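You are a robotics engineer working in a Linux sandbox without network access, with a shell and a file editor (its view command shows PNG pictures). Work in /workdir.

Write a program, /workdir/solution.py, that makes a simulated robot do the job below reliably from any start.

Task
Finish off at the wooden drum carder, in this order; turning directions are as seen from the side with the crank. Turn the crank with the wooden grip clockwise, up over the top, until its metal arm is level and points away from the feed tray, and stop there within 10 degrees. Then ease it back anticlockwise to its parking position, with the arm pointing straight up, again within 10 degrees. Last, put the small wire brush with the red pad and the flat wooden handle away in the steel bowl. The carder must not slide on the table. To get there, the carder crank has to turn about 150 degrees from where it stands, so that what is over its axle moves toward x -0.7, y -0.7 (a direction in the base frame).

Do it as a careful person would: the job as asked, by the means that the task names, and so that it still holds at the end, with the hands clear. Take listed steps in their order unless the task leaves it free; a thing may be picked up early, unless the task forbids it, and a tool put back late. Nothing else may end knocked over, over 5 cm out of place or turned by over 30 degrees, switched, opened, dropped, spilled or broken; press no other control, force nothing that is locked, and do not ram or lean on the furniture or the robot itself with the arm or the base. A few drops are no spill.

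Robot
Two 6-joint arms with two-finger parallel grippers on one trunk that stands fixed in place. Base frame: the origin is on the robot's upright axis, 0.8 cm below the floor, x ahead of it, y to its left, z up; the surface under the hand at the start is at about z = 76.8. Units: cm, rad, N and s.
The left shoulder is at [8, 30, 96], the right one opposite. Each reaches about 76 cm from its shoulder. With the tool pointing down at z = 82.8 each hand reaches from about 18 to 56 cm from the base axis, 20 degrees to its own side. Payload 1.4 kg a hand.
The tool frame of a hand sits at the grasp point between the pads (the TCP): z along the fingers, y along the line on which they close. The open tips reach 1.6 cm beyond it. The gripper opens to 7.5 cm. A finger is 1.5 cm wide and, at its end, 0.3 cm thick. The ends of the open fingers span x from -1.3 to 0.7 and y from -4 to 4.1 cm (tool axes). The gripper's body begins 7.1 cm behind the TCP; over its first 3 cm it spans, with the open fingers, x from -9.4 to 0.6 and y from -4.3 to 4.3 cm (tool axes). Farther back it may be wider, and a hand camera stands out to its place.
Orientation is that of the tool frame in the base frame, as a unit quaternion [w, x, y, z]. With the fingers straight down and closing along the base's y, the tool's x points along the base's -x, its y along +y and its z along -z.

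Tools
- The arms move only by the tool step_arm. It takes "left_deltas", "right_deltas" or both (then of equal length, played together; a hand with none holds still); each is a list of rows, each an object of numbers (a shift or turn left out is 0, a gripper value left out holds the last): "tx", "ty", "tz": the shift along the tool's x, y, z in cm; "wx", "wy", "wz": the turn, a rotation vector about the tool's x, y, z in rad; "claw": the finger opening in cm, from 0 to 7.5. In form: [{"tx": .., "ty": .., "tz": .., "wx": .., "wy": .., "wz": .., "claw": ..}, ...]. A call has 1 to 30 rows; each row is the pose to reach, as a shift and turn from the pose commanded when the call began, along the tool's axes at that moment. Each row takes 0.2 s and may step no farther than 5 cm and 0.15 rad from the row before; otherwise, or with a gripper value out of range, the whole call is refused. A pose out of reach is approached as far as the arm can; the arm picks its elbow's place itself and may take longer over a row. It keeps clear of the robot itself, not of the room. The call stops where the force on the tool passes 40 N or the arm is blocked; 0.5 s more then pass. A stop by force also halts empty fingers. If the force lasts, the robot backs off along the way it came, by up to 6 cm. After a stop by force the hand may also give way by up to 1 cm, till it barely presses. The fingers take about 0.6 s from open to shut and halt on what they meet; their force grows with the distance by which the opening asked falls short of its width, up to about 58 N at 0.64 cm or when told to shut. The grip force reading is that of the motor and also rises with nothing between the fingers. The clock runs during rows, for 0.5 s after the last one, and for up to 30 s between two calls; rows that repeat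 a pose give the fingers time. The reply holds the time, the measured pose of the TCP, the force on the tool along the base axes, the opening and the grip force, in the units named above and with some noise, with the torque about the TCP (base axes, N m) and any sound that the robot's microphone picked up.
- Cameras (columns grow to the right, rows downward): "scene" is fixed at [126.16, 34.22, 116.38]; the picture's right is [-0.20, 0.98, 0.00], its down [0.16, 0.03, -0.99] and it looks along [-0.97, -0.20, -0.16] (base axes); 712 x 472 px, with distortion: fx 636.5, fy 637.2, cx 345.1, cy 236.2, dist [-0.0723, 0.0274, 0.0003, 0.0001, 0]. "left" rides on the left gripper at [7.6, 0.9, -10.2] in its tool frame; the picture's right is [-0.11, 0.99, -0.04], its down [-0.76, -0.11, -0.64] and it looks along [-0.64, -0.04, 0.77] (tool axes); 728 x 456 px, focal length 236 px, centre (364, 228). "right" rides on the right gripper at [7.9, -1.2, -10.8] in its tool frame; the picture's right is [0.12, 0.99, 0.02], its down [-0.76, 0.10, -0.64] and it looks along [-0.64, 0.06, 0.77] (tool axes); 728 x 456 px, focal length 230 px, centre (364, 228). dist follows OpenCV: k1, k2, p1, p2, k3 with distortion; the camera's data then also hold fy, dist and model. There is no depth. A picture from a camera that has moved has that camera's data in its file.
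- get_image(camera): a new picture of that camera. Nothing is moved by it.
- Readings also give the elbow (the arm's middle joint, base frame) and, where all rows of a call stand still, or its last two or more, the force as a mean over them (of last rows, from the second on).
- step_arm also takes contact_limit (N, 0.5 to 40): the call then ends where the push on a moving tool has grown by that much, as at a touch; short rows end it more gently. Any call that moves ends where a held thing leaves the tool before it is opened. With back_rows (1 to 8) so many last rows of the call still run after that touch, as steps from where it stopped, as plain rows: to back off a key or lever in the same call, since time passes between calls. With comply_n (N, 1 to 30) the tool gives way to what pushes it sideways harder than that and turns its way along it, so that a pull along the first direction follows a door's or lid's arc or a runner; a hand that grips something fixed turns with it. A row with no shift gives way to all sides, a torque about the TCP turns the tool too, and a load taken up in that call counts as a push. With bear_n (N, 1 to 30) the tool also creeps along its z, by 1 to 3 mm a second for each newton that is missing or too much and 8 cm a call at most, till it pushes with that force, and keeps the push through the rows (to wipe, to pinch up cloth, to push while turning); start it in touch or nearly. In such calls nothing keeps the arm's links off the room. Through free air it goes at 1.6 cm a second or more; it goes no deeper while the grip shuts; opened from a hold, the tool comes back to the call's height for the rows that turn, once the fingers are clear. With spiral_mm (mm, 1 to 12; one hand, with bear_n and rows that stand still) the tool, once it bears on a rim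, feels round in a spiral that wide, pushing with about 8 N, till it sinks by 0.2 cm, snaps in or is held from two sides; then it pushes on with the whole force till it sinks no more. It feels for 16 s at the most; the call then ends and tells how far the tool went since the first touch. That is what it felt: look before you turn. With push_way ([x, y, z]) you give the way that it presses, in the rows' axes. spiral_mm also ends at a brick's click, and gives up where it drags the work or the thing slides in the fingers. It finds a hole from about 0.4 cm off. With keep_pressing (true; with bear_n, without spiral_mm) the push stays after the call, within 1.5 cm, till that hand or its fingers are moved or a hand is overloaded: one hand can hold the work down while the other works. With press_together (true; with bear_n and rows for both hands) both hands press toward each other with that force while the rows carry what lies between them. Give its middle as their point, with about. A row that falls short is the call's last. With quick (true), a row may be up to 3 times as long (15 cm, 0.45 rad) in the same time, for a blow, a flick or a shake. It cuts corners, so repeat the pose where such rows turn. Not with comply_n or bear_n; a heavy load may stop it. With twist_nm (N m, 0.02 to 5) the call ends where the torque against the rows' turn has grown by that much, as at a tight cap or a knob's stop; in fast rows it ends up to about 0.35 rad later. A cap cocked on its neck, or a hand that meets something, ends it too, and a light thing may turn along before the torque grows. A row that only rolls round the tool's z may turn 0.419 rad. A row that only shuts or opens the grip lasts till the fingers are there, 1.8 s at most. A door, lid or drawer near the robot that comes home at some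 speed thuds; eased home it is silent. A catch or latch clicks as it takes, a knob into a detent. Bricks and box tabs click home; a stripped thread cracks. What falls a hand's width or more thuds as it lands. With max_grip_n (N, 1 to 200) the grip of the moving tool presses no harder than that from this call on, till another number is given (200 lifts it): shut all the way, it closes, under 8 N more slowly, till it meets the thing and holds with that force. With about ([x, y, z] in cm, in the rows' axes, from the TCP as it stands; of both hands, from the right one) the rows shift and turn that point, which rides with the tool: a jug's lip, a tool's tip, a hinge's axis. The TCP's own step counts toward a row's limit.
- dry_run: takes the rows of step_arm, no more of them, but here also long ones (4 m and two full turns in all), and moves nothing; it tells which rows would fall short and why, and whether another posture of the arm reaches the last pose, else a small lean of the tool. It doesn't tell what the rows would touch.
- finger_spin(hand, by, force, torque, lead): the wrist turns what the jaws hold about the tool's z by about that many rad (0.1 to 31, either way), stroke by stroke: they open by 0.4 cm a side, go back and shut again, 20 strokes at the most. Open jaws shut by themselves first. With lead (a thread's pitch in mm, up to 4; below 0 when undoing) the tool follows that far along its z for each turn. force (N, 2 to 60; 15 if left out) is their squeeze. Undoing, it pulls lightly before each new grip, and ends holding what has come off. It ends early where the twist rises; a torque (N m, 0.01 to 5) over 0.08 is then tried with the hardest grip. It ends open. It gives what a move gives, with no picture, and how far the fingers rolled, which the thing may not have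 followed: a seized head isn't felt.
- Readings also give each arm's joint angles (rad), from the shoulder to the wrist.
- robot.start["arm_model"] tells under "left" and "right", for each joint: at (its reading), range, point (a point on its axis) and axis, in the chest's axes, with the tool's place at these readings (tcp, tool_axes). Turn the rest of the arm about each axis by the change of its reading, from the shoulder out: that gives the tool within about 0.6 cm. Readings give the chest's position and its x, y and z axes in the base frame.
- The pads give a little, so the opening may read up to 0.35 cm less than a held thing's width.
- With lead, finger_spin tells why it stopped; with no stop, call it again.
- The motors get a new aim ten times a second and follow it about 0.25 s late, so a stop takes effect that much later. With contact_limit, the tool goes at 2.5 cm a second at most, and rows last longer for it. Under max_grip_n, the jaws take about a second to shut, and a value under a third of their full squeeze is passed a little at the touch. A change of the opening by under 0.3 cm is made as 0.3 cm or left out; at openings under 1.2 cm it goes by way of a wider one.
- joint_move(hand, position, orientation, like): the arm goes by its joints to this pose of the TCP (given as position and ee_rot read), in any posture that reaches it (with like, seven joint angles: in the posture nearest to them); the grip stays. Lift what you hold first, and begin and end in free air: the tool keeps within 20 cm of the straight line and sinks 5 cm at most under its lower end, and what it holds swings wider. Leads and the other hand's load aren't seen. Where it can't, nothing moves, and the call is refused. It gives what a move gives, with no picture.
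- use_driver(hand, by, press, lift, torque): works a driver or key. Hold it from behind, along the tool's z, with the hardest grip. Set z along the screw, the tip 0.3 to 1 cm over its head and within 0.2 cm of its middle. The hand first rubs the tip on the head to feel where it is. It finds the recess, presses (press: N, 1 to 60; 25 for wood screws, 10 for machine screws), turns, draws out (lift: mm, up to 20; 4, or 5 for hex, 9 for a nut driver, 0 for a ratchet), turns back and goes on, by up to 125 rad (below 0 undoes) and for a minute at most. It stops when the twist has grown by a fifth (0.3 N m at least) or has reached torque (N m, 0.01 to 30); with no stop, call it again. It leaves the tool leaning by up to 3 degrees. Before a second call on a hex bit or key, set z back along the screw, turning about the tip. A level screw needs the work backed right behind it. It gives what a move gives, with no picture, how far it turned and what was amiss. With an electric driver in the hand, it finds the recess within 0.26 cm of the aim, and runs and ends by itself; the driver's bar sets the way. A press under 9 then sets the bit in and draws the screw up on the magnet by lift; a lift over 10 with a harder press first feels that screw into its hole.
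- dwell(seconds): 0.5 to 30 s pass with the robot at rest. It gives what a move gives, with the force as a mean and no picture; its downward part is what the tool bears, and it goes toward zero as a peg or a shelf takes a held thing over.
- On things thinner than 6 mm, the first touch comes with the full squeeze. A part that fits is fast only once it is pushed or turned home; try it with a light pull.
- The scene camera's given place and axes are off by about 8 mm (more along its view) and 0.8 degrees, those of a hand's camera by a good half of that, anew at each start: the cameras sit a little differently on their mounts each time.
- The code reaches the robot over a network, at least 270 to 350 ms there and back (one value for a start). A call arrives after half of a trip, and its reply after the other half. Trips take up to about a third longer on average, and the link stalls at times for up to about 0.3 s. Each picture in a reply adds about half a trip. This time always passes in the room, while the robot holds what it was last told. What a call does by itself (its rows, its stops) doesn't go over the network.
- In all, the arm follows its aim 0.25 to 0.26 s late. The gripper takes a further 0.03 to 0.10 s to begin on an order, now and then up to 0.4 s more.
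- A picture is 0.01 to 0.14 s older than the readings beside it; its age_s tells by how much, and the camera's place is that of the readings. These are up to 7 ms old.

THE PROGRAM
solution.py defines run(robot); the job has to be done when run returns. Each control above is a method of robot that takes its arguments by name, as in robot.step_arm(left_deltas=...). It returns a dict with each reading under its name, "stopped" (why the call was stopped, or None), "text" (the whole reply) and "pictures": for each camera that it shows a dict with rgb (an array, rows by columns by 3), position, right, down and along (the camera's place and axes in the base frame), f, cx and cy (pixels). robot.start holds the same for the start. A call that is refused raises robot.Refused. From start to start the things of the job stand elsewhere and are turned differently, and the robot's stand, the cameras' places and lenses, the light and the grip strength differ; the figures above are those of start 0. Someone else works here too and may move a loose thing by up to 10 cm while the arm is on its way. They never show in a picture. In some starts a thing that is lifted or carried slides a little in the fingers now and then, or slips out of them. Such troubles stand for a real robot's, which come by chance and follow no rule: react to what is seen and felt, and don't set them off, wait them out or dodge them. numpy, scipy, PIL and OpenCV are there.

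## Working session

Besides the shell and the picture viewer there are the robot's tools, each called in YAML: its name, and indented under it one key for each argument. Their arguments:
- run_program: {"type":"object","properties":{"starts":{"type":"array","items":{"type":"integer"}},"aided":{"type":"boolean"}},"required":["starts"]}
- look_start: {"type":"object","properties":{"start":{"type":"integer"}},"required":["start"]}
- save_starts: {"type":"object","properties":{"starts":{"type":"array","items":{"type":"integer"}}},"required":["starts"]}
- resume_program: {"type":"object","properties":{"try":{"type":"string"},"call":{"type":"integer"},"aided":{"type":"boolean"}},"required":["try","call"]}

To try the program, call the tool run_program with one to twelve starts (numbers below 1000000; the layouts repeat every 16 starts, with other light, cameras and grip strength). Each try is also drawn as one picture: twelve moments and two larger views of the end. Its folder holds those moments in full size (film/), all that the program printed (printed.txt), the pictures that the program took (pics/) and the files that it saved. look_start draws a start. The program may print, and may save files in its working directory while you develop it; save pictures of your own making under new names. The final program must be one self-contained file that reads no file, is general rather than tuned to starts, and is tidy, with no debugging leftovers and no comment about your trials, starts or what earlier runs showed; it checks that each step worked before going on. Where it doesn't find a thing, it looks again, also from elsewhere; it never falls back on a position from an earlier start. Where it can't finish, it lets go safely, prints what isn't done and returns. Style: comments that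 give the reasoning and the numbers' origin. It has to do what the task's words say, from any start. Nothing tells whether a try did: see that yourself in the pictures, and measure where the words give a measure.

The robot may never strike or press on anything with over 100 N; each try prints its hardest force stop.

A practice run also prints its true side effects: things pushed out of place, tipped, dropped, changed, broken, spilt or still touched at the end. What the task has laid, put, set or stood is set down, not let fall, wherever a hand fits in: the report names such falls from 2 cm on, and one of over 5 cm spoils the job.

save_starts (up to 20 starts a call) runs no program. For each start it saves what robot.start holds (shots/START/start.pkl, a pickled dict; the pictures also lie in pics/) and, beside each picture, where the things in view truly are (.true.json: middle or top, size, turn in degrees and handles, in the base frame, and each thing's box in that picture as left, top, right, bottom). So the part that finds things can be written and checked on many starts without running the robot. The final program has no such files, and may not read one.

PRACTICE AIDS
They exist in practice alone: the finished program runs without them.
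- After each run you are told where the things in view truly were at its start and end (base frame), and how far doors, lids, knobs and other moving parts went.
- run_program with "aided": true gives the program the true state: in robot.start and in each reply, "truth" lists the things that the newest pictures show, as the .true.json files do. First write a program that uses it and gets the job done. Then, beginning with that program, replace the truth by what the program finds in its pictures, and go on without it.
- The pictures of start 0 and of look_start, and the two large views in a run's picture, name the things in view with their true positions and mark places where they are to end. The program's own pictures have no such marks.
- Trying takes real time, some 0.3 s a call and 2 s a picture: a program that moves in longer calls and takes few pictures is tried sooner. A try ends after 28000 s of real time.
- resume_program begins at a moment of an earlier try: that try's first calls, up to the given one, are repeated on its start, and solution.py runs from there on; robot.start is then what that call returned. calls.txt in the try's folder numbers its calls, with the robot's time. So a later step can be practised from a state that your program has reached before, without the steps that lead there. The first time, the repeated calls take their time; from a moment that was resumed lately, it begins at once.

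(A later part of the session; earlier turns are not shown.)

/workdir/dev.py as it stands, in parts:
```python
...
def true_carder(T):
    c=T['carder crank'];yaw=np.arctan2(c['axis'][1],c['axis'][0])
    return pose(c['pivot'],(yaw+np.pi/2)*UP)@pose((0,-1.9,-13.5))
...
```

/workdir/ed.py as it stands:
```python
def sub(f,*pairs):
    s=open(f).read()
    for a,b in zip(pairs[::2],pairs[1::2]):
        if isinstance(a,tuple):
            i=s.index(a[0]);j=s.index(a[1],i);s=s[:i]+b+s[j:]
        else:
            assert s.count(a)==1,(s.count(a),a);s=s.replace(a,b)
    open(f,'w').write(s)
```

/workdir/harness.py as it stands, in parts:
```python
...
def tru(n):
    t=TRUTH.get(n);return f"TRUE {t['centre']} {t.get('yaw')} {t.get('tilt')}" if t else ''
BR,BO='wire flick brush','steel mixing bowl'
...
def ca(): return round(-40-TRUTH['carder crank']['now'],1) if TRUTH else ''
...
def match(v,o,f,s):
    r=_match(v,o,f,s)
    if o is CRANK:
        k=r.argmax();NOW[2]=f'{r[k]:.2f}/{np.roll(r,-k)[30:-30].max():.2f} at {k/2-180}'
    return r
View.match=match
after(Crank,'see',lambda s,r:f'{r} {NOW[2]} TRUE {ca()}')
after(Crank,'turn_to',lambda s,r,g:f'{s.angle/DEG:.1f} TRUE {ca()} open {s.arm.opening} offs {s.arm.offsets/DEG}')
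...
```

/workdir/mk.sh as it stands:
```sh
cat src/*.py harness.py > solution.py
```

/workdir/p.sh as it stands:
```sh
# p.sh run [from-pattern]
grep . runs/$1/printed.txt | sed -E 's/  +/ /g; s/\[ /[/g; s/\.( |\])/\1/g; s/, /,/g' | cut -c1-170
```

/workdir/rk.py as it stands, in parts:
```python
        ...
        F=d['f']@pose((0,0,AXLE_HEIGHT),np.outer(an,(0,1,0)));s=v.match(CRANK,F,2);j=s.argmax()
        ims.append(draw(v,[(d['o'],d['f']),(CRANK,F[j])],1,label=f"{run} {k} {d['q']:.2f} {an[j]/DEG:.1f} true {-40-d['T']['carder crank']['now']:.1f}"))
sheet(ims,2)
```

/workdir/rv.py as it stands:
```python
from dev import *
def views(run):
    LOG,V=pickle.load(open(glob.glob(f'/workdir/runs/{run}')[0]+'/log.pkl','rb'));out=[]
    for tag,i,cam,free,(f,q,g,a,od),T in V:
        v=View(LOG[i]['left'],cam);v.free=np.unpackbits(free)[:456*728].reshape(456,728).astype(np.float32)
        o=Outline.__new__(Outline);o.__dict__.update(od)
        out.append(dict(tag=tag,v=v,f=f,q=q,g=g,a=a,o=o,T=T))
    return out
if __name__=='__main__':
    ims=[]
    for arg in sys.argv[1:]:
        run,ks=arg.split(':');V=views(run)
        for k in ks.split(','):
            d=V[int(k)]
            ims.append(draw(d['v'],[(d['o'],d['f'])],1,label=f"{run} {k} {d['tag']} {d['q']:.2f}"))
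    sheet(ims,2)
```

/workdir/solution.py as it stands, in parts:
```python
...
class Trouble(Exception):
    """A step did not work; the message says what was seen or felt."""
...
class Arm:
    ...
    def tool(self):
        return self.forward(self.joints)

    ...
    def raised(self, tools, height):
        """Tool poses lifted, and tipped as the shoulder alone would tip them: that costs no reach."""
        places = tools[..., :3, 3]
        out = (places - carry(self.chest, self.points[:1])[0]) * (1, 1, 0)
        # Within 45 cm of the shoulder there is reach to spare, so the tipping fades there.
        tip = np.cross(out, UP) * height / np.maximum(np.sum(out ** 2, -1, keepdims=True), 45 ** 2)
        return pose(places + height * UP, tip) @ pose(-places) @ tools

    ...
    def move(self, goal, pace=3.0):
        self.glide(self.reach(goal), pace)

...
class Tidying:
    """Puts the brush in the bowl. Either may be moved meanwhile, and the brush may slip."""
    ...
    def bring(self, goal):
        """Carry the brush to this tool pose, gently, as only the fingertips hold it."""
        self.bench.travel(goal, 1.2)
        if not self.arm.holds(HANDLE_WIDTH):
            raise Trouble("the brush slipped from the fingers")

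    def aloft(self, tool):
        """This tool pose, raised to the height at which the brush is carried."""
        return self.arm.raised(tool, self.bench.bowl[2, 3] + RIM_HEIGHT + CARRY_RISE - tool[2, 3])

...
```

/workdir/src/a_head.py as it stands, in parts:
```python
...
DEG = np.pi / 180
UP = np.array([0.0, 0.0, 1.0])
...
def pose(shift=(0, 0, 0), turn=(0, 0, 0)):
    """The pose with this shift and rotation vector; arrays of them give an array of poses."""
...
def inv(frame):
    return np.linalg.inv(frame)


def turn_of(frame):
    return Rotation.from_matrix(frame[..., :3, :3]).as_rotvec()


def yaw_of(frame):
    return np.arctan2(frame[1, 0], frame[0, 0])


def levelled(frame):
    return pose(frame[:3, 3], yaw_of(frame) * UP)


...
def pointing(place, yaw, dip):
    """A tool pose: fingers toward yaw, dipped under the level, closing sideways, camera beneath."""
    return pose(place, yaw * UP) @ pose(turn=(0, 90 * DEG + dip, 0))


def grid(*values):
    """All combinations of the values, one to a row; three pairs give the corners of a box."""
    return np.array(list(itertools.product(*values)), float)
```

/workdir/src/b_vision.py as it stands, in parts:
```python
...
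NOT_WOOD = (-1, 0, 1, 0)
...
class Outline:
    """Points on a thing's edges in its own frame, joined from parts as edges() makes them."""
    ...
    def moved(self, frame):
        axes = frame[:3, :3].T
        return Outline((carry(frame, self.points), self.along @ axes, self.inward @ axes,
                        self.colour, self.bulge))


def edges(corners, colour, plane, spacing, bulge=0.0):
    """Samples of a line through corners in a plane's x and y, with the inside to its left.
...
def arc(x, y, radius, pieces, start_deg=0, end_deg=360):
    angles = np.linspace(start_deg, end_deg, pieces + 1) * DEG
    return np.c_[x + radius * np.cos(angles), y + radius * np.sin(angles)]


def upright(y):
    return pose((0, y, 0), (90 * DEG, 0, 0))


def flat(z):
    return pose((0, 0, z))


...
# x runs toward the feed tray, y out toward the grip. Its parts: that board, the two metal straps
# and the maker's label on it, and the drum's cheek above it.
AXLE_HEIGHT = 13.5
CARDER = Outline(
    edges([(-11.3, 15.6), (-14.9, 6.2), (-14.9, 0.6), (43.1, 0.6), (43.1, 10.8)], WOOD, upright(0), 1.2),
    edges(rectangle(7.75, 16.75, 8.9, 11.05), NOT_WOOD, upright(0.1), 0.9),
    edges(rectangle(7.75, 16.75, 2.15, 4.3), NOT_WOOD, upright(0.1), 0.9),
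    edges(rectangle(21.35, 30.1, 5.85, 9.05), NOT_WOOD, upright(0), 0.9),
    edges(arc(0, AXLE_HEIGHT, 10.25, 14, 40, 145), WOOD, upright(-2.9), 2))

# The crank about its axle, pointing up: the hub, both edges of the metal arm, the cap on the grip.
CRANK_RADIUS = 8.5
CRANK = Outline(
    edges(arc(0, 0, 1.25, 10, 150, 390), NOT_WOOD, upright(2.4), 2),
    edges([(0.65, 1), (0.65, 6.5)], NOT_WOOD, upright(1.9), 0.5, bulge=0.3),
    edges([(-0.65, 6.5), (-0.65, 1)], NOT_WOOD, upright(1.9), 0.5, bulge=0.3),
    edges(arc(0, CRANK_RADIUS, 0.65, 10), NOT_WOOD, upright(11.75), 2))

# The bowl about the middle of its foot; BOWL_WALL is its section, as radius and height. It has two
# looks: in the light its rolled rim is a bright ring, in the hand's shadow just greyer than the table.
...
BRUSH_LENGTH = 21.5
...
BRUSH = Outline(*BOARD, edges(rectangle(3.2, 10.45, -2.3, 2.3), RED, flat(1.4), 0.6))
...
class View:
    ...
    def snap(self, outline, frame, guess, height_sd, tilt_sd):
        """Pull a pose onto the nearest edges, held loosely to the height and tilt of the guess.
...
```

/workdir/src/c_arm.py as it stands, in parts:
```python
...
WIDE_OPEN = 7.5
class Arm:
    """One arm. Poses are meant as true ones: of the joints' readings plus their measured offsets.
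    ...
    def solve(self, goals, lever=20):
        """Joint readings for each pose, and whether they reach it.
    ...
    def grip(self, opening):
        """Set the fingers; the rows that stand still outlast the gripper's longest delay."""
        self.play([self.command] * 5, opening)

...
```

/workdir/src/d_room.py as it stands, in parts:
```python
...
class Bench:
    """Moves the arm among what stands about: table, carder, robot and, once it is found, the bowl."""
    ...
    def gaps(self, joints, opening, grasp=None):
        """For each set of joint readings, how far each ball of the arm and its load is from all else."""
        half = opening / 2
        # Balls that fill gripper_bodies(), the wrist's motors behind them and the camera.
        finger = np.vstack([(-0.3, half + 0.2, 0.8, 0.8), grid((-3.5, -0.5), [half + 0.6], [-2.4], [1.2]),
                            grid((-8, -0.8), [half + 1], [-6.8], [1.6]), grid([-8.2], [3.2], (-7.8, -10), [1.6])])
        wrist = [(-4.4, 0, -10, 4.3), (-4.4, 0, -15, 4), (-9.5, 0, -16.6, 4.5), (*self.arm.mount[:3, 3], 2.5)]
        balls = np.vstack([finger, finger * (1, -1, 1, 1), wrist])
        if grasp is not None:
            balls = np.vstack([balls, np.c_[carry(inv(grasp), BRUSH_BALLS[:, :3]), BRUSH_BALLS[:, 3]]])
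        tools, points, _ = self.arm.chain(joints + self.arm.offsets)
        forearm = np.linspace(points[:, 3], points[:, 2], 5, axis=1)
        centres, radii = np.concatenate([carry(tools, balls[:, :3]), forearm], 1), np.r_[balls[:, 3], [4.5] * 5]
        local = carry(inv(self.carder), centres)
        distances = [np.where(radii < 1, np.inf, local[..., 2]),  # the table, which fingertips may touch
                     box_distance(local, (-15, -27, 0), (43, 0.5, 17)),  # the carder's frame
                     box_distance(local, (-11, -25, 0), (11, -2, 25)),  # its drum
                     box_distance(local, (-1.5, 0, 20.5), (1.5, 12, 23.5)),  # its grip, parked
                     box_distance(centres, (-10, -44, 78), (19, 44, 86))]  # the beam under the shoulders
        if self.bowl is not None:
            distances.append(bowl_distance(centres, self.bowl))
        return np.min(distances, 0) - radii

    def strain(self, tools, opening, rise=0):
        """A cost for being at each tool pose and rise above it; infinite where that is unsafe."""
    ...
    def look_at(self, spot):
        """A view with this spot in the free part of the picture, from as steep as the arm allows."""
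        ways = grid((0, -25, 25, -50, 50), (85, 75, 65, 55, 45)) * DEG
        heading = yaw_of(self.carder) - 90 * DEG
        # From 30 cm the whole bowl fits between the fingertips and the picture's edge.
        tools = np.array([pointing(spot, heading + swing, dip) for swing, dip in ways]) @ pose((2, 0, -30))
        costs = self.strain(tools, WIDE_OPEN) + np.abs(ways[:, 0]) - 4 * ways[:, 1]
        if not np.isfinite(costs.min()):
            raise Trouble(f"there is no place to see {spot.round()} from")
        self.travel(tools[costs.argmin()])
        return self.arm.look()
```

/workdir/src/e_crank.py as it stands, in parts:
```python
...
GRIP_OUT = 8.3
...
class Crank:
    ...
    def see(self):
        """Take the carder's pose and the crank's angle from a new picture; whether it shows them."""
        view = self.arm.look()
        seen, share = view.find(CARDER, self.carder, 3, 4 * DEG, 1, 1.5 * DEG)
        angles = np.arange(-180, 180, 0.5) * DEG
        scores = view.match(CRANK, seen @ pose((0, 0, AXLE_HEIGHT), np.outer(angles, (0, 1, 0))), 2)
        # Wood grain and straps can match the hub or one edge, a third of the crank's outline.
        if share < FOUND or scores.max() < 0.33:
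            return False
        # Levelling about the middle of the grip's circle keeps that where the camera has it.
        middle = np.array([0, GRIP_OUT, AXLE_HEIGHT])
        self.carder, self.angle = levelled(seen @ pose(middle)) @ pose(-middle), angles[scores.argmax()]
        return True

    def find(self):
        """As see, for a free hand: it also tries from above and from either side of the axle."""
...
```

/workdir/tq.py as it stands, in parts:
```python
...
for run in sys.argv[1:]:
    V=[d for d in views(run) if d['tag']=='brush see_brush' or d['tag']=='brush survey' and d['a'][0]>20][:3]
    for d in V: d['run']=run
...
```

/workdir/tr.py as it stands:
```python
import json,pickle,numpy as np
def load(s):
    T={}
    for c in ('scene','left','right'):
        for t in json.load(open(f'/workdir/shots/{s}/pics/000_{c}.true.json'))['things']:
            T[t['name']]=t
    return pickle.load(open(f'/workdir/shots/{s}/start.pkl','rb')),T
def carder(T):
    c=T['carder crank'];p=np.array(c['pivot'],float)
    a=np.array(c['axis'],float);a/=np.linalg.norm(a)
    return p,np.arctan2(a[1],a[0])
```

View /workdir/v/a.png

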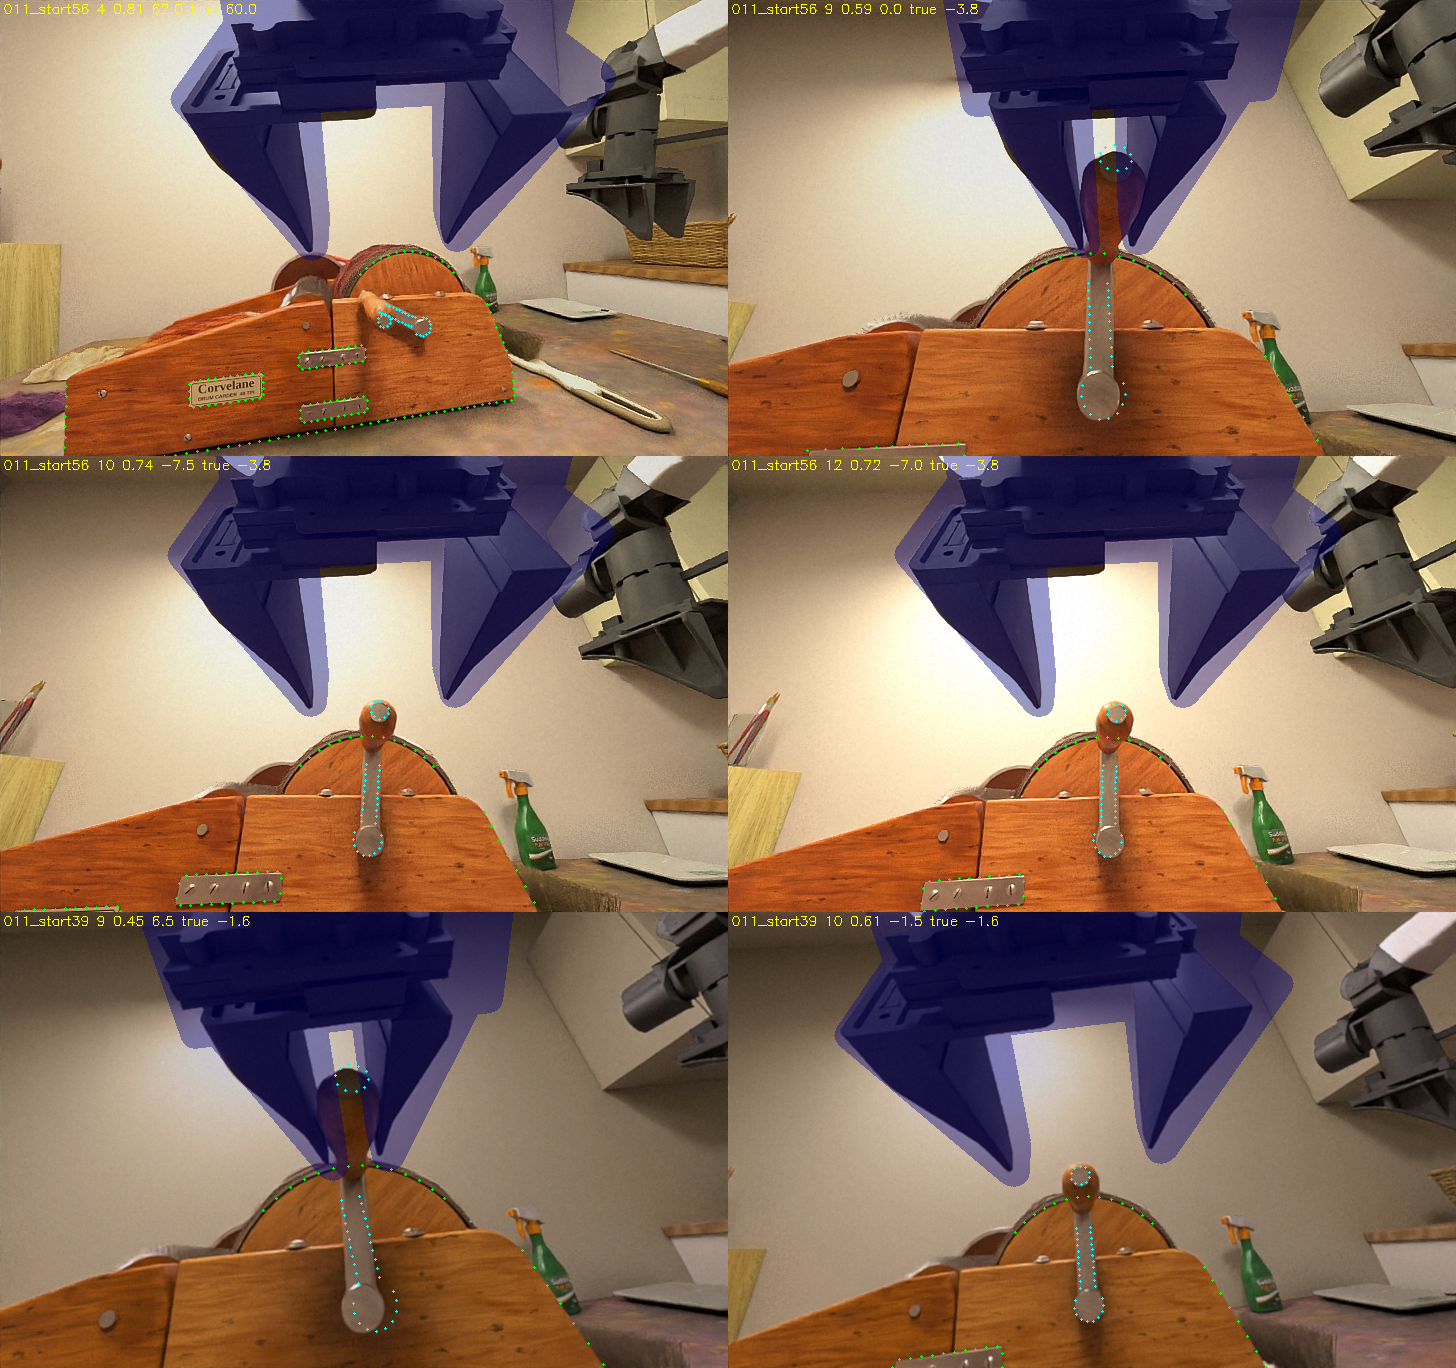

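```bash
cd /workdir && export OMP_NUM_THREADS=1 && cat > t13.py <<'E'
from rv import *
from multiprocessing import Pool
HUB=edges(arc(0,AXLE_HEIGHT,1.25,16),NOT_WOOD,upright(2.4),2)
C2=Outline((CARDER.points,CARDER.along,CARDER.inward,CARDER.colour,CARDER.bulge),HUB)
n=len(CRANK.points)-10
ARM=Outline((CRANK.points[:n],CRANK.along[:n],CRANK.inward[:n],CRANK.colour[:n],CRANK.bulge[:n]))
def job(r):
    out=[]
    for k,d in enumerate(views(r)):
        if d['tag']!='carder see': continue
        v=d['v'];an=np.arange(-180,180,.5)*DEG;tr=-40-d['T']['carder crank']['now']
        F=d['f']@pose((0,0,AXLE_HEIGHT),np.outer(an,(0,1,0)));s=v.match(CRANK,F,2);a0=an[s.argmax()]/DEG
        f,q=v.find(C2,d['g'],*d['a'])
        F=f@pose((0,0,AXLE_HEIGHT),np.outer(an,(0,1,0)));s1=v.match(CRANK,F,2);j=s1.argmax();a1=an[j]/DEG
        g=F[j]@upright(0);h,q2=v.snap(ARM.moved(inv(upright(0))),g,g,.3,1*DEG);a2=a1-yaw_of(inv(g)@h)/DEG
        s3=v.match(ARM,F,2);a3=an[s3.argmax()]/DEG
        out.append((tr,a0-tr,a1-tr,a2-tr,a3-tr,d['q'],q,s.max(),s1.max(),q2))
    return out
R=[x[5:] for x in sorted(glob.glob('runs/00[89]_*')+glob.glob('runs/01*'))]
A=Pool(2).map(job,R);pickle.dump((R,A),open('v/t13.pkl','wb'))
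a=np.concatenate(A);np.set_printoptions(precision=2,suppress=True)
for nm,m in (('start',a[:,0]>30),('level',a[:,0]<-45),('park',abs(a[:,0])<30)):
    print(nm,m.sum(),'mean',a[m,1:5].mean(0),'sd',a[m,1:5].std(0),'max',abs(a[m,1:5]).max(0),'min',a[m,5:].min(0))
E
time python3 t13.py
```

```text
start 84 mean [-0.2  -0.13 -0.59 -0.76] sd [0.81 0.6  0.51 2.16] max [ 2.5   1.5   1.93 12.  ] min [0.57 0.6  0.45 0.46 0.71]
level 50 mean [-1.47 -1.14  0.13 -0.36] sd [1.07 0.89 0.26 0.5 ] max [3.6  2.6  0.57 1.2 ] min [0.6  0.65 0.52 0.54 0.82]
park 60 mean [-0.12 -0.15 -0.05 -0.17] sd [2.11 0.44 0.2  0.38] max [8.1  1.2  0.64 1.2 ] min [0.45 0.54 0.25 0.53 0.82]
real	1m2.830s
user	1m41.740s
sys	0m5.818s
```

```bash
cd /workdir && export OMP_NUM_THREADS=1 && python3 - <<'E'
from ed import sub
sub('src/b_vision.py',
"# and the maker's label on it, and the drum's cheek above it.","# and the maker's label on it, the crank's hub before it and the drum's cheek above it.",
"    edges(arc(0, AXLE_HEIGHT, 10.25, 14","    edges(arc(0, AXLE_HEIGHT, 1.25, 16), NOT_WOOD, upright(2.4), 2),\n    edges(arc(0, AXLE_HEIGHT, 10.25, 14",
("# The crank about its axle, pointing up","# The bowl about the middle"),
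'''# The crank in a frame with z out along the axle and x along the metal arm; AXLE is that frame in the
# carder's while the arm points up. Its parts: the hub, both edges of the arm, the cap on the grip.
AXLE = pose((0, 0, AXLE_HEIGHT), turn_of(np.column_stack([UP, (1, 0, 0), (0, 1, 0)])))
CRANK_RADIUS = 8.5
ARM_EDGES = [edges(arc(0, 0, 1.25, 10, 60, 300), NOT_WOOD, flat(2.4), 2),
             edges([(1, -0.65), (6.5, -0.65)], NOT_WOOD, flat(1.9), 0.5, bulge=0.3),
             edges([(6.5, 0.65), (1, 0.65)], NOT_WOOD, flat(1.9), 0.5, bulge=0.3)]
CRANK_ARM = Outline(*ARM_EDGES)
CRANK = Outline(*ARM_EDGES, edges(arc(CRANK_RADIUS, 0, 0.65, 10), NOT_WOOD, flat(11.75), 2))

''')
sub('src/e_crank.py',
("        angles = np.arange(-180, 180, 0.5) * DEG","        # Wood grain"),
'''        turns = seen @ AXLE @ pose(turn=np.outer(np.arange(0, 360, 0.5) * DEG, UP))
        scores = view.match(CRANK, turns, 2)
''',
("        # Levelling about the middle","        return True"),
'''        # The arm's own edges give the finer angle, as they do not depend on where the axle is taken to be.
        rough = turns[scores.argmax()]
        self.angle = yaw_of(inv(seen @ AXLE) @ view.snap(CRANK_ARM, rough, rough, 0.3, 1 * DEG)[0])
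        # Levelling about the middle of the grip's circle keeps that where the camera has it.
        middle = np.array([0, GRIP_OUT, AXLE_HEIGHT])
        self.carder = levelled(seen @ pose(middle)) @ pose(-middle)
''')
sub('harness.py',"at {k/2-180}'","'","f'{r} {NOW[2]} TRUE {ca()}'","f'{r} {NOW[2]}at {(s.angle or 0)/DEG:.1f} TRUE {ca()}'")
E
sh mk.sh; sh p.sh 011_start50 | grep -E "brush|MOVED" | cut -c1-140;  sh p.sh 011_start13 | grep -E "bowl" | cut -c1-140; sh p.sh 011_start47 | grep -E "brush search" | cut -c1-140;  sh p.sh 011_start56 | grep -E "bowl see" | cut -c1-140
```

```text
c64 #13 brush search s3 q=0.22 vis=1.00 [59.6 17.9 82.4][-23 31 1] TRUE [43.0,1.4,77.3] -119.0 0
c64 #14 brush search s24 q=0.89 vis=1.00 [42.1 1.8 77 ][-119 -0 1] TRUE [43.0,1.4,77.3] -119.0 0
c67 #15 brush see_brush s2 q=0.83 vis=0.85 [42.7 1.8 77 ][-119 -1 0] TRUE [43.0,1.4,77.3] -119.0 0
c67 #16 brush see_brush s12.5 q=0.80 vis=0.85 [42.7 1.8 77 ][-119 -1 0] TRUE [43.0,1.4,77.3] -119.0 0
c68 MOVED wire flick brush [43.0,1.4,77.3] [49.0,-0.5,77.3]
c69 #17 brush see_brush s2 q=0.02 vis=0.74 [40.9 2.8 76.9][-124 0 0] TRUE [49.0,-0.5,77.3] -119.0 0
c69 #18 brush see_brush s12.5 q=0.75 vis=0.37 [48.8 0.1 77.1][-119 0 0] TRUE [49.0,-0.5,77.3] -119.0 0
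c71 #19 brush see_brush s2 q=0.69 vis=0.75 [48.7 0 77.1][-120 -1 -0] TRUE [49.0,-0.5,77.3] -119.0 0
c71 #20 brush see_brush s12.5 q=0.70 vis=0.75 [48.7 0 77.1][-120 -1 -0] TRUE [49.0,-0.5,77.3] -119.0 0
c73 #21 brush see_brush s2 q=0.59 vis=0.95 [48.7 -0.1 77 ][-120 -1 -0] TRUE [49.0,-0.5,77.3] -119.0 0
c73 #22 brush see_brush s12.5 q=0.59 vis=0.95 [48.7 -0.1 77 ][-120 -1 -0] TRUE [49.0,-0.5,77.3] -119.0 0
c84 #23 brush see_brush s2 q=0.00 vis=0.62 [47.1 1.3 77 ][-123 0 0] TRUE [49.0,-0.5,77.3] -119.0 0
c84 #24 brush see_brush s12.5 q=0.00 vis=0.33 [42 -5 77][-152 -0 -0] TRUE [49.0,-0.5,77.3] -119.0 0
c108 MOVED wire flick brush [61.9,17.8,84.3] [61.6,18.9,83.7]
c112 #35 brush search s3 q=0.89 vis=1.00 [60.9 19.4 83.3][-107 36 3] TRUE [61.7,18.9,83.7] -106.0 36
c112 #36 brush search s24 q=0.51 vis=1.00 [65.7 17.9 76.9][-136 0 -0] TRUE [61.7,18.9,83.7] -106.0 36
Done: putting the brush in the bowl.
c56 #11 bowl search s26 q=0.79 vis=1.00 [51.9 17.3 81.1][156 0 -0] TRUE [52.1,15.6,81.6] -137.0 0
c56 #12 bowl search s26 q=0.81 vis=1.00 [52.6 16.9 80.6][-62 -1 2] TRUE [52.1,15.6,81.6] -137.0 0
c81 #21 bowl see_bowl s12.5 q=0.57 vis=0.80 [52 16.2 82.1][-167 1 -0] TRUE [52.1,15.6,81.6] -137.0 0
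c81 #22 bowl see_bowl s12.5 q=0.74 vis=0.75 [52.1 16.2 82.1][-136 1 0] TRUE [52.1,15.6,81.6] -137.0 0
c81 see_bowl there PIV 1
c83 #23 bowl see_bowl s12.5 q=0.25 vis=0.53 [60.9 10.4 82.3][-92 -0 0] TRUE [52.1,15.6,81.6] -137.0 0
c83 #24 bowl see_bowl s12.5 q=0.30 vis=0.49 [60.6 9.1 81.8][160 -0 -0] TRUE [52.1,15.6,81.6] -137.0 0
c83 see_bowl hidden PIV 5
c85 #25 bowl see_bowl s12.5 q=0.18 vis=0.54 [60.4 9.6 81.8][-128 -0 -0] TRUE [52.1,15.6,81.6] -137.0 0
c85 #26 bowl see_bowl s12.5 q=0.26 vis=0.32 [45.9 14.9 82 ][31 -0 -0] TRUE [52.1,15.6,81.6] -137.0 0
c85 see_bowl hidden PIV 5
c87 #27 bowl see_bowl s12.5 q=0.26 vis=0.42 [49.9 15.7 82 ][15 0 -0] TRUE [52.1,15.6,81.6] -137.0 0
c87 #28 bowl see_bowl s12.5 q=0.79 vis=0.49 [51.9 16.2 82 ][34 -0 -0] TRUE [52.1,15.6,81.6] -137.0 0
c87 see_bowl there PIV 9
c104 #29 bowl search s26 q=0.71 vis=1.00 [51.8 16.8 81.1][54 -0 -0] TRUE [52.1,15.4,81.6] -137.0 0
c104 #30 bowl search s26 q=0.83 vis=1.00 [51.8 16.9 81.2][143 0 -0] TRUE [52.1,15.4,81.6] -137.0 0
Done: putting the brush in the bowl.
c60 #13 brush search s3 q=0.37 vis=1.00 [54.8 25.3 83.3][-11 45 -14] TRUE [42.3,3.6,77.4] -122.0 0
c60 #14 brush search s24 q=0.85 vis=1.00 [45.8 4 77 ][-122 1 1] TRUE [42.3,3.6,77.4] -122.0 0
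c106 #31 brush search s3 q=0.60 vis=1.00 [65.2 14.2 81.1][112 21 -5] TRUE [60.0,15.5,83.8] 104.0 36
c106 #32 brush search s24 q=0.45 vis=1.00 [68.1 12.3 76.9][120 -0 -1] TRUE [60.0,15.5,83.8] 104.0 36
c117 #31 bowl see_bowl s12.5 q=0.29 vis=0.20 [62.7 -7.4 79.9][4 -0 -0] TRUE [51.6,1.0,80.4] -149.0 0
c117 #32 bowl see_bowl s12.5 q=0.67 vis=0.46 [52.4 -0.6 79.3][-168 0 0] TRUE [51.6,1.0,80.4] -149.0 0
c119 #33 bowl see_bowl s12.5 q=0.25 vis=0.31 [63.7 -6.6 79.3][13 -0 0] TRUE [51.6,1.0,80.4] -149.0 0
c119 #34 bowl see_bowl s12.5 q=0.31 vis=0.26 [61.5 -7.1 79.2][-4 -0 0] TRUE [51.6,1.0,80.4] -149.0 0
c121 #35 bowl see_bowl s12.5 q=0.42 vis=0.38 [51.5 -0.7 79.5][-96 0 -0] TRUE [51.6,1.0,80.4] -149.0 0
c121 #36 bowl see_bowl s12.5 q=0.26 vis=0.34 [61.4 -6.6 79.3][47 -0 0] TRUE [51.6,1.0,80.4] -149.0 0
c123 #37 bowl see_bowl s12.5 q=0.20 vis=0.51 [56.6 -12.6 79.5][-158 0 -0] TRUE [51.6,1.0,80.4] -149.0 0
c123 #38 bowl see_bowl s12.5 q=0.73 vis=0.39 [51.3 -0.4 79.8][-68 -1 0] TRUE [51.6,1.0,80.4] -149.0 0
```

```bash
cd /workdir && export OMP_NUM_THREADS=1 && python3 rv.py 011_start50:21,23 011_start13:24,26 011_start47:31 011_start56:34
```

```text
(no output)
```

View /workdir/v/a.png

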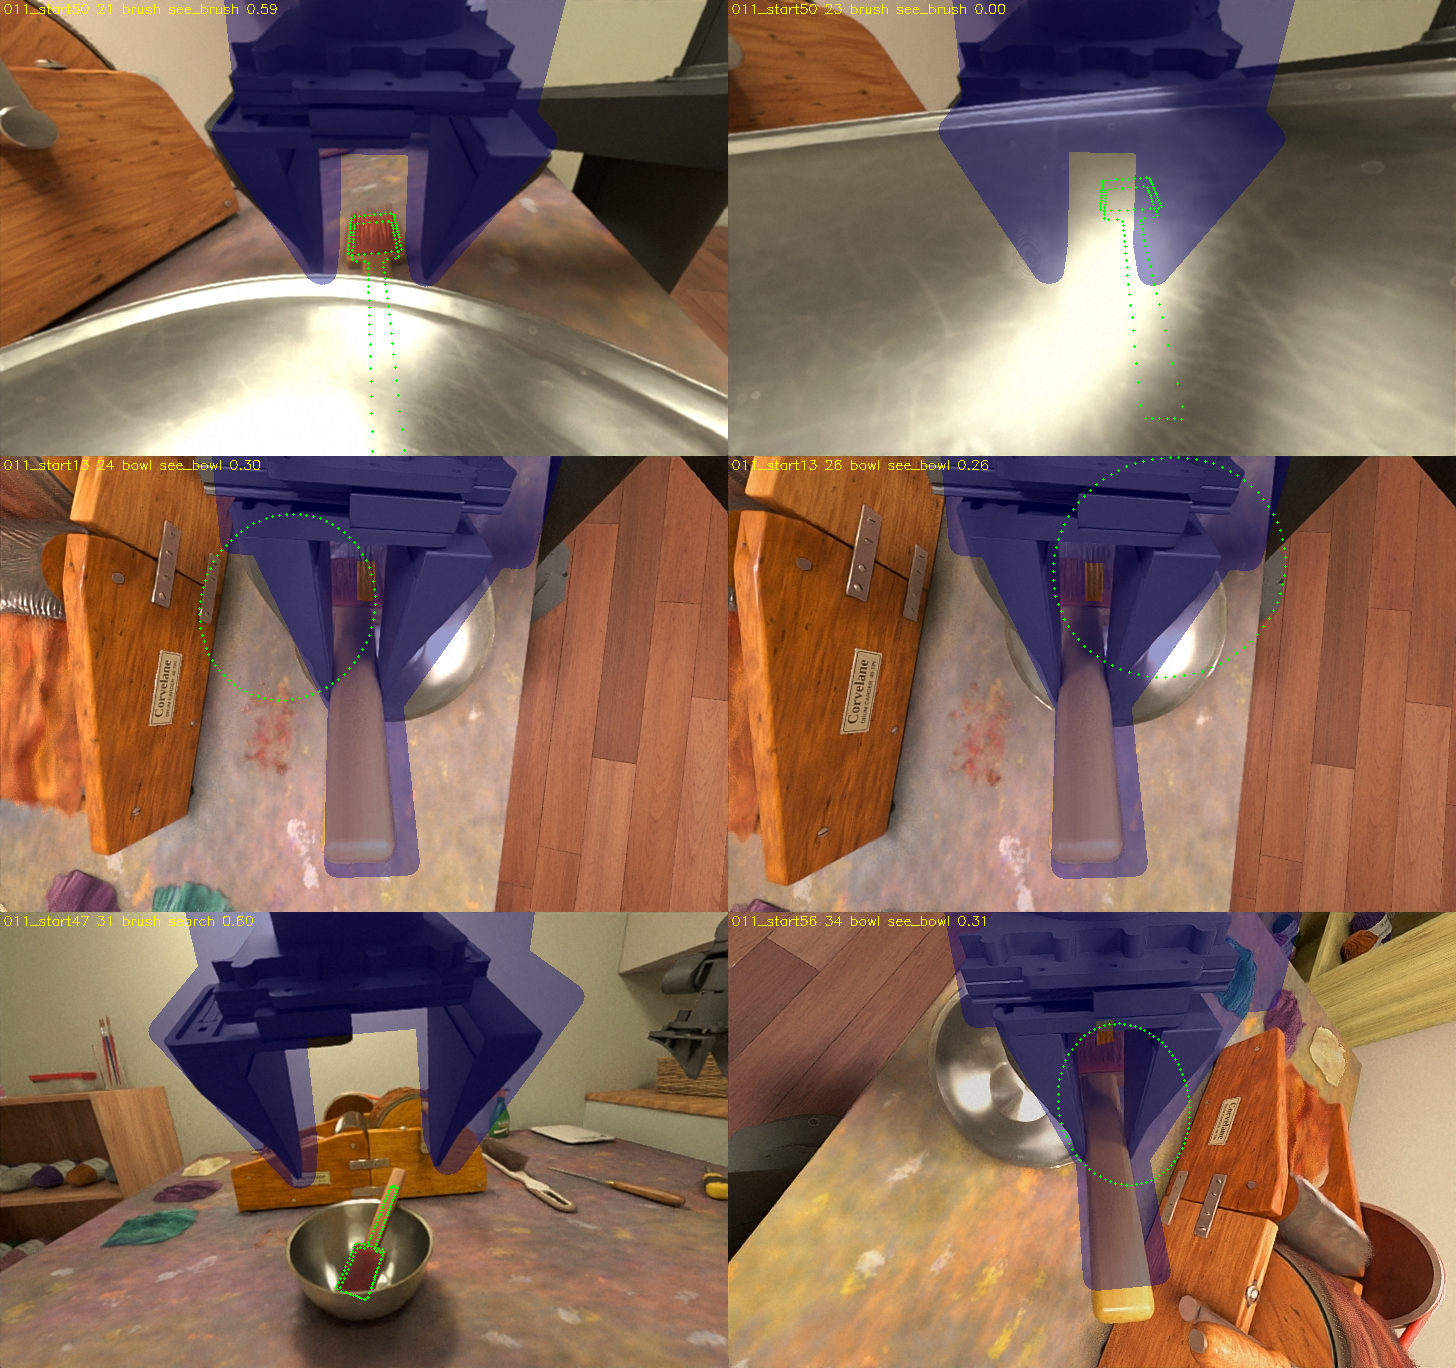

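```bash
cd /workdir && export OMP_NUM_THREADS=1 && cat > t14.py <<'E'
from rv import *
from multiprocessing import Pool
def rest(x,z,a): return pose((x,0,z),(0,a*DEG,0))@pose((-BRUSH_LENGTH/2,0,0))
def job(r):
    out=[]
    for k,d in enumerate(views(r)):
        if d['tag']!='brush search' and d['tag']!='brush survey' or d['a'][0]!=3: continue
        v=d['v'];ins=d['T']['wire flick brush']['tilt']>20
        out.append([ins,d['q']]+[v.find(BRUSH.moved(p),d['g'],*a)[1] for p,a in ((rest(4.2,.5,34),(3,np.pi,1,8*DEG)),(rest(4.2,.5,34),(2,np.pi,.6,5*DEG)),(rest(3.3,.3,36),(2,np.pi,.6,5*DEG)))])
    return out
R=[x[5:] for x in sorted(glob.glob('runs/00[89]_*')+glob.glob('runs/01*'))]
a=np.concatenate([x for x in Pool(2).map(job,R) if x]);np.set_printoptions(precision=2,suppress=True)
m=a[:,0]>0
print(m.sum(),np.sort(a[m,1:],0)[:4],(~m).sum(),a[~m,1:].max(0))
E
time python3 t14.py
```

```text
27 [[0.6  0.57 0.54 0.55]
 [0.61 0.57 0.58 0.57]
 [0.71 0.73 0.72 0.71]
 [0.76 0.73 0.75 0.75]] 36 [0.38 0.52 0.36 0.53]
real	0m33.305s
user	0m59.176s
sys	0m3.411s
```

```bash
cd /workdir && export OMP_NUM_THREADS=1 && cat t9.py | head -20; cat > t15.py <<'E'
from dev import *
class R:
    def __init__(s,st): s.start=st
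np.set_printoptions(precision=1,suppress=True,linewidth=200)
for s in (0,15,2,5,8):
    st,T=load(s);arm=Arm(R(st),'left');b=Bench(arm,true_carder(T));spot=np.array(T['steel mixing bowl']['centre'])
    for off in (-4.4,4):
      arm.offsets[3]=off*DEG
      for D in (30,24):
        ways = grid((0, -25, 25, -50, 50), (85, 75, 65, 55, 45)) * DEG
        heading = yaw_of(b.carder) - 90 * DEG
        tools = np.array([pointing(spot, heading + swing, dip) for swing, dip in ways]) @ pose((2, 0, -D))
        costs = b.strain(tools, WIDE_OPEN) + np.abs(ways[:, 0]) - 4 * ways[:, 1]
        print(s,off,D,ways[costs.argmin()]/DEG,arm.solve(tools[costs.argmin()])[0],end=' | ')
      print()
E
python3 t15.py
```

```text
# offline planner check on all layouts
from dev import *
from multiprocessing import Pool
class R:
    def __init__(s,st): s.start=st
def job(s):
    st,T=load(s);arm=Arm(R(st),'left');td=Tidying(arm,true_carder(T));rng=np.random.default_rng(s);out=[]
    for k in range(7):
        arm.offsets=rng.normal(size=6)*np.array([0,.3,.3,3,1.5,2])*DEG*(k>0)
        d=unit(rng.normal(size=3)*(1,1,0))*rng.uniform(6,10)
        td.bench.bowl=pose(true_thing(T['steel mixing bowl'])[:3,3]+d*(k in(5,6)));td.spot=pose(d*(k in(2,3,4)))@true_thing(T['wire flick brush']);td.lie=np.eye(4)
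        if (bowl_distance(carry(td.spot,BRUSH_BALLS[:,:3]),td.bench.bowl)-BRUSH_BALLS[:,3]).min()<0: out.append('overlap');continue
        try:
            g=td.plan_picking();c,p=td.plan_placing(g);e=Rotation.from_matrix(g[:3,:3]).as_euler('ZYX',degrees=True);f=Rotation.from_matrix(p[:3,:3]).as_euler('ZYX',degrees=True)
            out.append(f"x{g[0,3]:.0f} y{e[0]%360:.0f} l{e[1]:.0f} c{e[2]%360-180:.0f} {td.bench.strain((td.brush@g)[None],HALF_OPEN,8)[0]:.1f}>{f[0]:.0f},{f[2]:.0f} {c:.1f}")
        except Trouble: out.append(f'NONE{d.round()}')
    return out
with Pool(2) as p:
    for s,o in enumerate(p.map(job,range(16))): print(s,' | '.join(o))
0 -4.4 30 [25. 55.] [[-0.1 -0.1  1.7  1.   1.3 -0.4]] | 0 -4.4 24 [25. 65.] [[-0.   0.3  1.3  1.2  1.4 -0.3]] | 
0 4 30 [25. 65.] [[-0.   0.3  1.1  1.3  1.4 -0.3]] | 0 4 24 [ 0. 65.] [[-0.2  0.5  0.9  1.3  1.2 -0.9]] | 
15 -4.4 30 [ 0. 55.] [[-0.2  0.2  1.4  1.2  1.1 -0.8]] | 15 -4.4 24 [ 0. 65.] [[ 0.   0.5  1.   1.3  1.3 -0.7]] | 
15 4 30 [25. 65.] [[ 0.1  0.3  1.1  1.2  1.5 -0.1]] | 15 4 24 [ 0. 65.] [[ 0.   0.5  1.   1.2  1.3 -0.7]] | 
2 -4.4 30 [ 0. 55.] [[-0.1  0.3  1.2  1.3  1.1 -0.8]] | 2 -4.4 24 [25. 65.] [[ 0.2  0.5  1.1  1.2  1.5 -0.2]] | 
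2 4 30 [25. 65.] [[ 0.2  0.5  0.9  1.3  1.5 -0.2]] | 2 4 24 [25. 65.] [[ 0.2  0.5  1.1  1.1  1.5 -0.2]] | 
5 -4.4 30 [25. 65.] [[0.5 0.2 1.2 1.3 1.6 0.1]] | 5 -4.4 24 [ 0. 65.] [[ 0.3  0.3  1.3  1.2  1.4 -0.5]] | 
5 4 30 [ 0. 65.] [[ 0.3  0.3  1.1  1.3  1.3 -0.5]] | 5 4 24 [ 0. 65.] [[ 0.3  0.3  1.3  1.1  1.4 -0.5]] | 
8 -4.4 30 [ 0. 55.] [[ 0.3  0.   1.6  1.   1.3 -0.5]] | 8 -4.4 24 [ 0. 65.] [[ 0.4  0.4  1.2  1.2  1.4 -0.4]] | 
8 4 30 [ 0. 65.] [[ 0.4  0.4  1.   1.3  1.4 -0.4]] | 8 4 24 [ 0. 65.] [[ 0.4  0.4  1.2  1.1  1.4 -0.4]] | 
```

```bash
cd /workdir && python3 - <<'E'
from ed import sub
sub('src/d_room.py',
"# From 30 cm the whole","# From 25 cm the whole","pose((2, 0, -30))","pose((2, 0, -25))",
"the wrist's motors behind them and the camera.","the wrist's motors behind them and the camera on its strut.",
"(-9.5, 0, -16.6, 4.5), (*self.arm.mount[:3, 3], 2.5)]\n        balls = np.vstack([finger, finger * (1, -1, 1, 1), wrist])",
"(-9.5, 0, -16.6, 4.5)]\n        camera = [(3, 0.5, -12.5, 2), (*self.arm.mount[:3, 3], 2.5)]\n        balls = np.vstack([finger, finger * (1, -1, 1, 1), wrist, camera])")
E
cat > flip.py <<'E'

# dev only: leave the brush on another face once, to test finding it there
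_place=Tidying.place;ONCE=[]
def place(s):
    if ONCE: return _place(s)
    ONCE.append(1);arm,b=s.arm,s.bench
    s.bring(s.aloft(arm.tool))
    rng=np.random.default_rng(int(abs(arm.offsets[3])*1e6));roll=rng.choice([75,110,110])
    P=np.array([b.carder@pose((x,y,8),yaw*DEG*UP)@pose(turn=(sg*roll*DEG,0,0))@b.grasp for x,y,yaw,sg in grid((-14,-10,-6),(20,24),range(0,360,20),(-1,1))])
    c=b.strain(P,3,10);print('FLIP',roll,c.min());g=P[c.argmin()]
    arm.move(arm.raised(g,16),2);arm.move(g,2);b.grasp=None;arm.grip(7.5);arm.move(arm.tool@pose((0,0,-5)));arm.move(s.aloft(arm.tool))
    print('FLIPPED',tru(BR));raise Trouble('test')
Tidying.place=place
E
cat src/*.py harness.py flip.py > solution.py
```

```text
(no output)
```

run_program:
  starts: [56,36,41,43]
  aided: true

```text
start 56: the program ran to its end; ended at 253 s after 144 calls; force stops 0; side effects: none; picture: runs/012_start56/film.png
truly, at the start (base frame, cm): carder crank middle [58.2, -26.5, 90.5], turned to -100.0 degrees (shut 0.0, open 360.0); wire flick brush middle [34.4, -14.0, 77.1], turned -136.0 degrees; steel mixing bowl middle [51.6, 1.0, 80.4], turned -149.0 degrees; wooden crank grip middle [58.6, -18.8, 93.5], turned to -0.0 degrees (shut 0.0, open 360.0); carding drum middle [65.5, -38.7, 89.2], turned to -100.0 degrees (shut 0.0, open 360.0); white packing brush middle [42.8, -52.4, 78.5], turned -42.0 degrees; doffer pin middle [20.7, -57.2, 76.7], turned -55.0 degrees; drum carder middle [76.8, -30.6, 87.5], turned -141.0 degrees; idler pulley middle [66.9, -55.5, 89.2], turned to 95.9 degrees (shut 0.0, open 360.0); small carding roller middle [80.0, -32.1, 90.3], turned to 26.8 degrees (shut 0.0, open 360.0)
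truly, at the end (base frame, cm): carder crank middle [56.4, -27.9, 91.8], turned to -38.9 degrees (shut 0.0, open 360.0); wire flick brush middle [55.2, 4.1, 83.5], turned -138.0 degrees; steel mixing bowl middle [51.6, 0.9, 80.4], turned -148.0 degrees; doffer pin middle [20.7, -57.2, 76.7], turned -55.0 degrees; white packing brush middle [42.8, -52.4, 78.5], turned -42.0 degrees; wooden crank grip middle [52.8, -23.6, 97.7], turned to -61.8 degrees (shut 0.0, open 360.0); flat screwdriver middle [4.9, -72.4, 77.3], turned -87.0 degrees; carding drum middle [65.4, -38.7, 89.3], turned to -38.9 degrees (shut 0.0, open 360.0)
truly, parts that move: carder crank turns from 0 (shut) to 360 (open) degrees: -100 at the start, -100.3 to 49.6 on the way, -38.9 at the end; wooden crank grip turns from 0 (shut) to 360 (open) degrees: -0 at the start, -149.3 to -0 on the way, -61.8 at the end; carding drum turns from 0 (shut) to 360 (open) degrees: -100 at the start, -100.3 to 49.6 on the way, -38.9 at the end; idler pulley turns from 0 (shut) to 360 (open) degrees: 95.9 at the start, -47.6 to 96.2 on the way, 37.3 at the end; small carding roller turns from 0 (shut) to 360 (open) degrees: 26.8 at the start, -13.3 to 26.9 on the way, 10.4 at the end

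start 36: the program ran to its end; ended at 245 s after 144 calls; force stops 0; side effects: none; picture: runs/012_start36/film.png
truly, at the start (base frame, cm): carder crank middle [62.2, -13.4, 91.6], turned to -100.0 degrees (shut 0.0, open 360.0); wire flick brush middle [38.3, -3.3, 78.1], turned -134.0 degrees; steel mixing bowl middle [55.3, 13.1, 81.5], turned -141.0 degrees; doffer pin middle [38.5, -48.8, 77.7], turned -31.0 degrees; white packing brush middle [49.0, -40.8, 79.5], turned -58.0 degrees; carding drum middle [70.8, -24.7, 90.3], turned to -100.0 degrees (shut 0.0, open 360.0); wooden crank grip middle [61.7, -5.7, 94.5], turned to -0.0 degrees (shut 0.0, open 360.0); idler pulley middle [74.1, -41.2, 90.3], turned to 95.9 degrees (shut 0.0, open 360.0); flat screwdriver middle [15.8, -60.7, 78.3], turned -48.0 degrees; drum carder middle [81.1, -15.4, 88.5], turned -134.0 degrees
truly, at the end (base frame, cm): carder crank middle [60.6, -15.0, 92.9], turned to -39.2 degrees (shut 0.0, open 360.0); wire flick brush middle [57.6, 17.1, 84.5], turned -119.0 degrees; steel mixing bowl middle [55.3, 13.0, 81.5], turned -141.0 degrees; doffer pin middle [38.5, -48.8, 77.7], turned -31.0 degrees; flat screwdriver middle [15.8, -60.7, 78.3], turned -48.0 degrees; white packing brush middle [49.0, -40.8, 79.5], turned -58.0 degrees; wooden crank grip middle [56.5, -11.1, 98.8], turned to -62.7 degrees (shut 0.0, open 360.0)
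truly, parts that move: carder crank turns from 0 (shut) to 360 (open) degrees: -100 at the start, -100 to 49.4 on the way, -39.2 at the end; carding drum turns from 0 (shut) to 360 (open) degrees: -100 at the start, -100 to 49.4 on the way, -39.2 at the end; wooden crank grip turns from 0 (shut) to 360 (open) degrees: -0 at the start, -149.3 to -0 on the way, -62.7 at the end; idler pulley turns from 0 (shut) to 360 (open) degrees: 95.9 at the start, -47.4 to 95.9 on the way, 37.6 at the end; small carding roller turns from 0 (shut) to 360 (open) degrees: 26.8 at the start, -13.2 to 26.8 on the way, 10.5 at the end

start 41: the program ran to its end; ended at 261 s after 152 calls; force stops 0; side effects: none; picture: runs/012_start41/film.png
truly, at the start (base frame, cm): carder crank middle [63.9, -8.7, 91.5], turned to -100.0 degrees (shut 0.0, open 360.0); wire flick brush middle [39.4, -0.2, 78.0], turned -121.0 degrees; steel mixing bowl middle [54.8, 16.5, 81.4], turned -121.0 degrees; doffer pin middle [34.5, -45.0, 77.5], turned -32.0 degrees; white packing brush middle [52.0, -36.5, 79.5], turned -38.0 degrees; carding drum middle [73.0, -19.6, 90.2], turned to -100.0 degrees (shut 0.0, open 360.0); flat screwdriver middle [19.7, -57.2, 78.3], turned -17.0 degrees; wooden crank grip middle [63.0, -1.1, 94.4], turned to -0.0 degrees (shut 0.0, open 360.0)
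truly, at the end (base frame, cm): carder crank middle [62.3, -10.5, 92.8], turned to -38.6 degrees (shut 0.0, open 360.0); wire flick brush middle [53.6, 12.0, 84.4], turned 75.0 degrees; steel mixing bowl middle [54.8, 16.5, 81.4], turned -122.0 degrees; doffer pin middle [34.5, -45.0, 77.5], turned -32.0 degrees; flat screwdriver middle [19.7, -57.2, 78.3], turned -17.0 degrees; wooden crank grip middle [58.0, -6.8, 98.7], turned to -62.8 degrees (shut 0.0, open 360.0); white packing brush middle [52.0, -36.5, 79.5], turned -38.0 degrees
truly, parts that move: carder crank turns from 0 (shut) to 360 (open) degrees: -100 at the start, -100.2 to 49.2 on the way, -38.6 at the end; carding drum turns from 0 (shut) to 360 (open) degrees: -100 at the start, -100.2 to 49.2 on the way, -38.6 at the end; wooden crank grip turns from 0 (shut) to 360 (open) degrees: -0 at the start, -149.8 to -0 on the way, -62.8 at the end; small carding roller turns from 0 (shut) to 360 (open) degrees: 26.8 at the start, -13.2 to 26.9 on the way, 10.3 at the end; idler pulley turns from 0 (shut) to 360 (open) degrees: 37 at the start, 37 to 37 on the way, 37 at the end

start 43: the program ran to its end; ended at 308 s after 173 calls; force stops 0; side effects: none; picture: runs/012_start43/film.png
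truly, at the start (base frame, cm): carder crank middle [64.7, 2.0, 90.0], turned to -100.0 degrees (shut 0.0, open 360.0); wire flick brush middle [39.8, 9.1, 76.6], turned -125.0 degrees; steel mixing bowl middle [53.6, 27.5, 79.9], turned -138.0 degrees; doffer pin middle [40.9, -33.1, 76.1], turned -43.0 degrees; white packing brush middle [55.3, -26.9, 78.0], turned -37.0 degrees; wooden crank grip middle [63.5, 9.6, 93.0], turned to -0.0 degrees (shut 0.0, open 360.0); flat screwdriver middle [23.8, -58.8, 76.8], turned -10.0 degrees; carding drum middle [74.4, -8.4, 88.7], turned to -100.0 degrees (shut 0.0, open 360.0)
truly, at the end (base frame, cm): carder crank middle [63.3, 0.2, 91.3], turned to -38.5 degrees (shut 0.0, open 360.0); wire flick brush middle [55.3, 32.1, 83.1], turned -105.0 degrees; steel mixing bowl middle [53.7, 27.4, 79.9], turned -136.0 degrees; flat screwdriver middle [23.8, -58.8, 76.8], turned -10.0 degrees; doffer pin middle [40.9, -33.1, 76.1], turned -43.0 degrees; wooden crank grip middle [58.8, 3.6, 97.2], turned to -63.9 degrees (shut 0.0, open 360.0); sponge middle [8.5, -77.6, 90.6]; white packing brush middle [55.3, -26.9, 78.0], turned -37.0 degrees
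truly, parts that move: carder crank turns from 0 (shut) to 360 (open) degrees: -100 at the start, -101 to 50.4 on the way, -38.5 at the end; wooden crank grip turns from 0 (shut) to 360 (open) degrees: -0 at the start, -151.6 to -0 on the way, -63.9 at the end; carding drum turns from 0 (shut) to 360 (open) degrees: -100 at the start, -101 to 50.4 on the way, -38.5 at the end; kitchen scale tare button slides from 0 (shut) to 2 (open) mm: -0 at the start, -0 to -0 on the way, -0 at the end; small carding roller turns from 0 (shut) to 360 (open) degrees: 26.8 at the start, -13.5 to 27.1 on the way, 10.3 at the end
```

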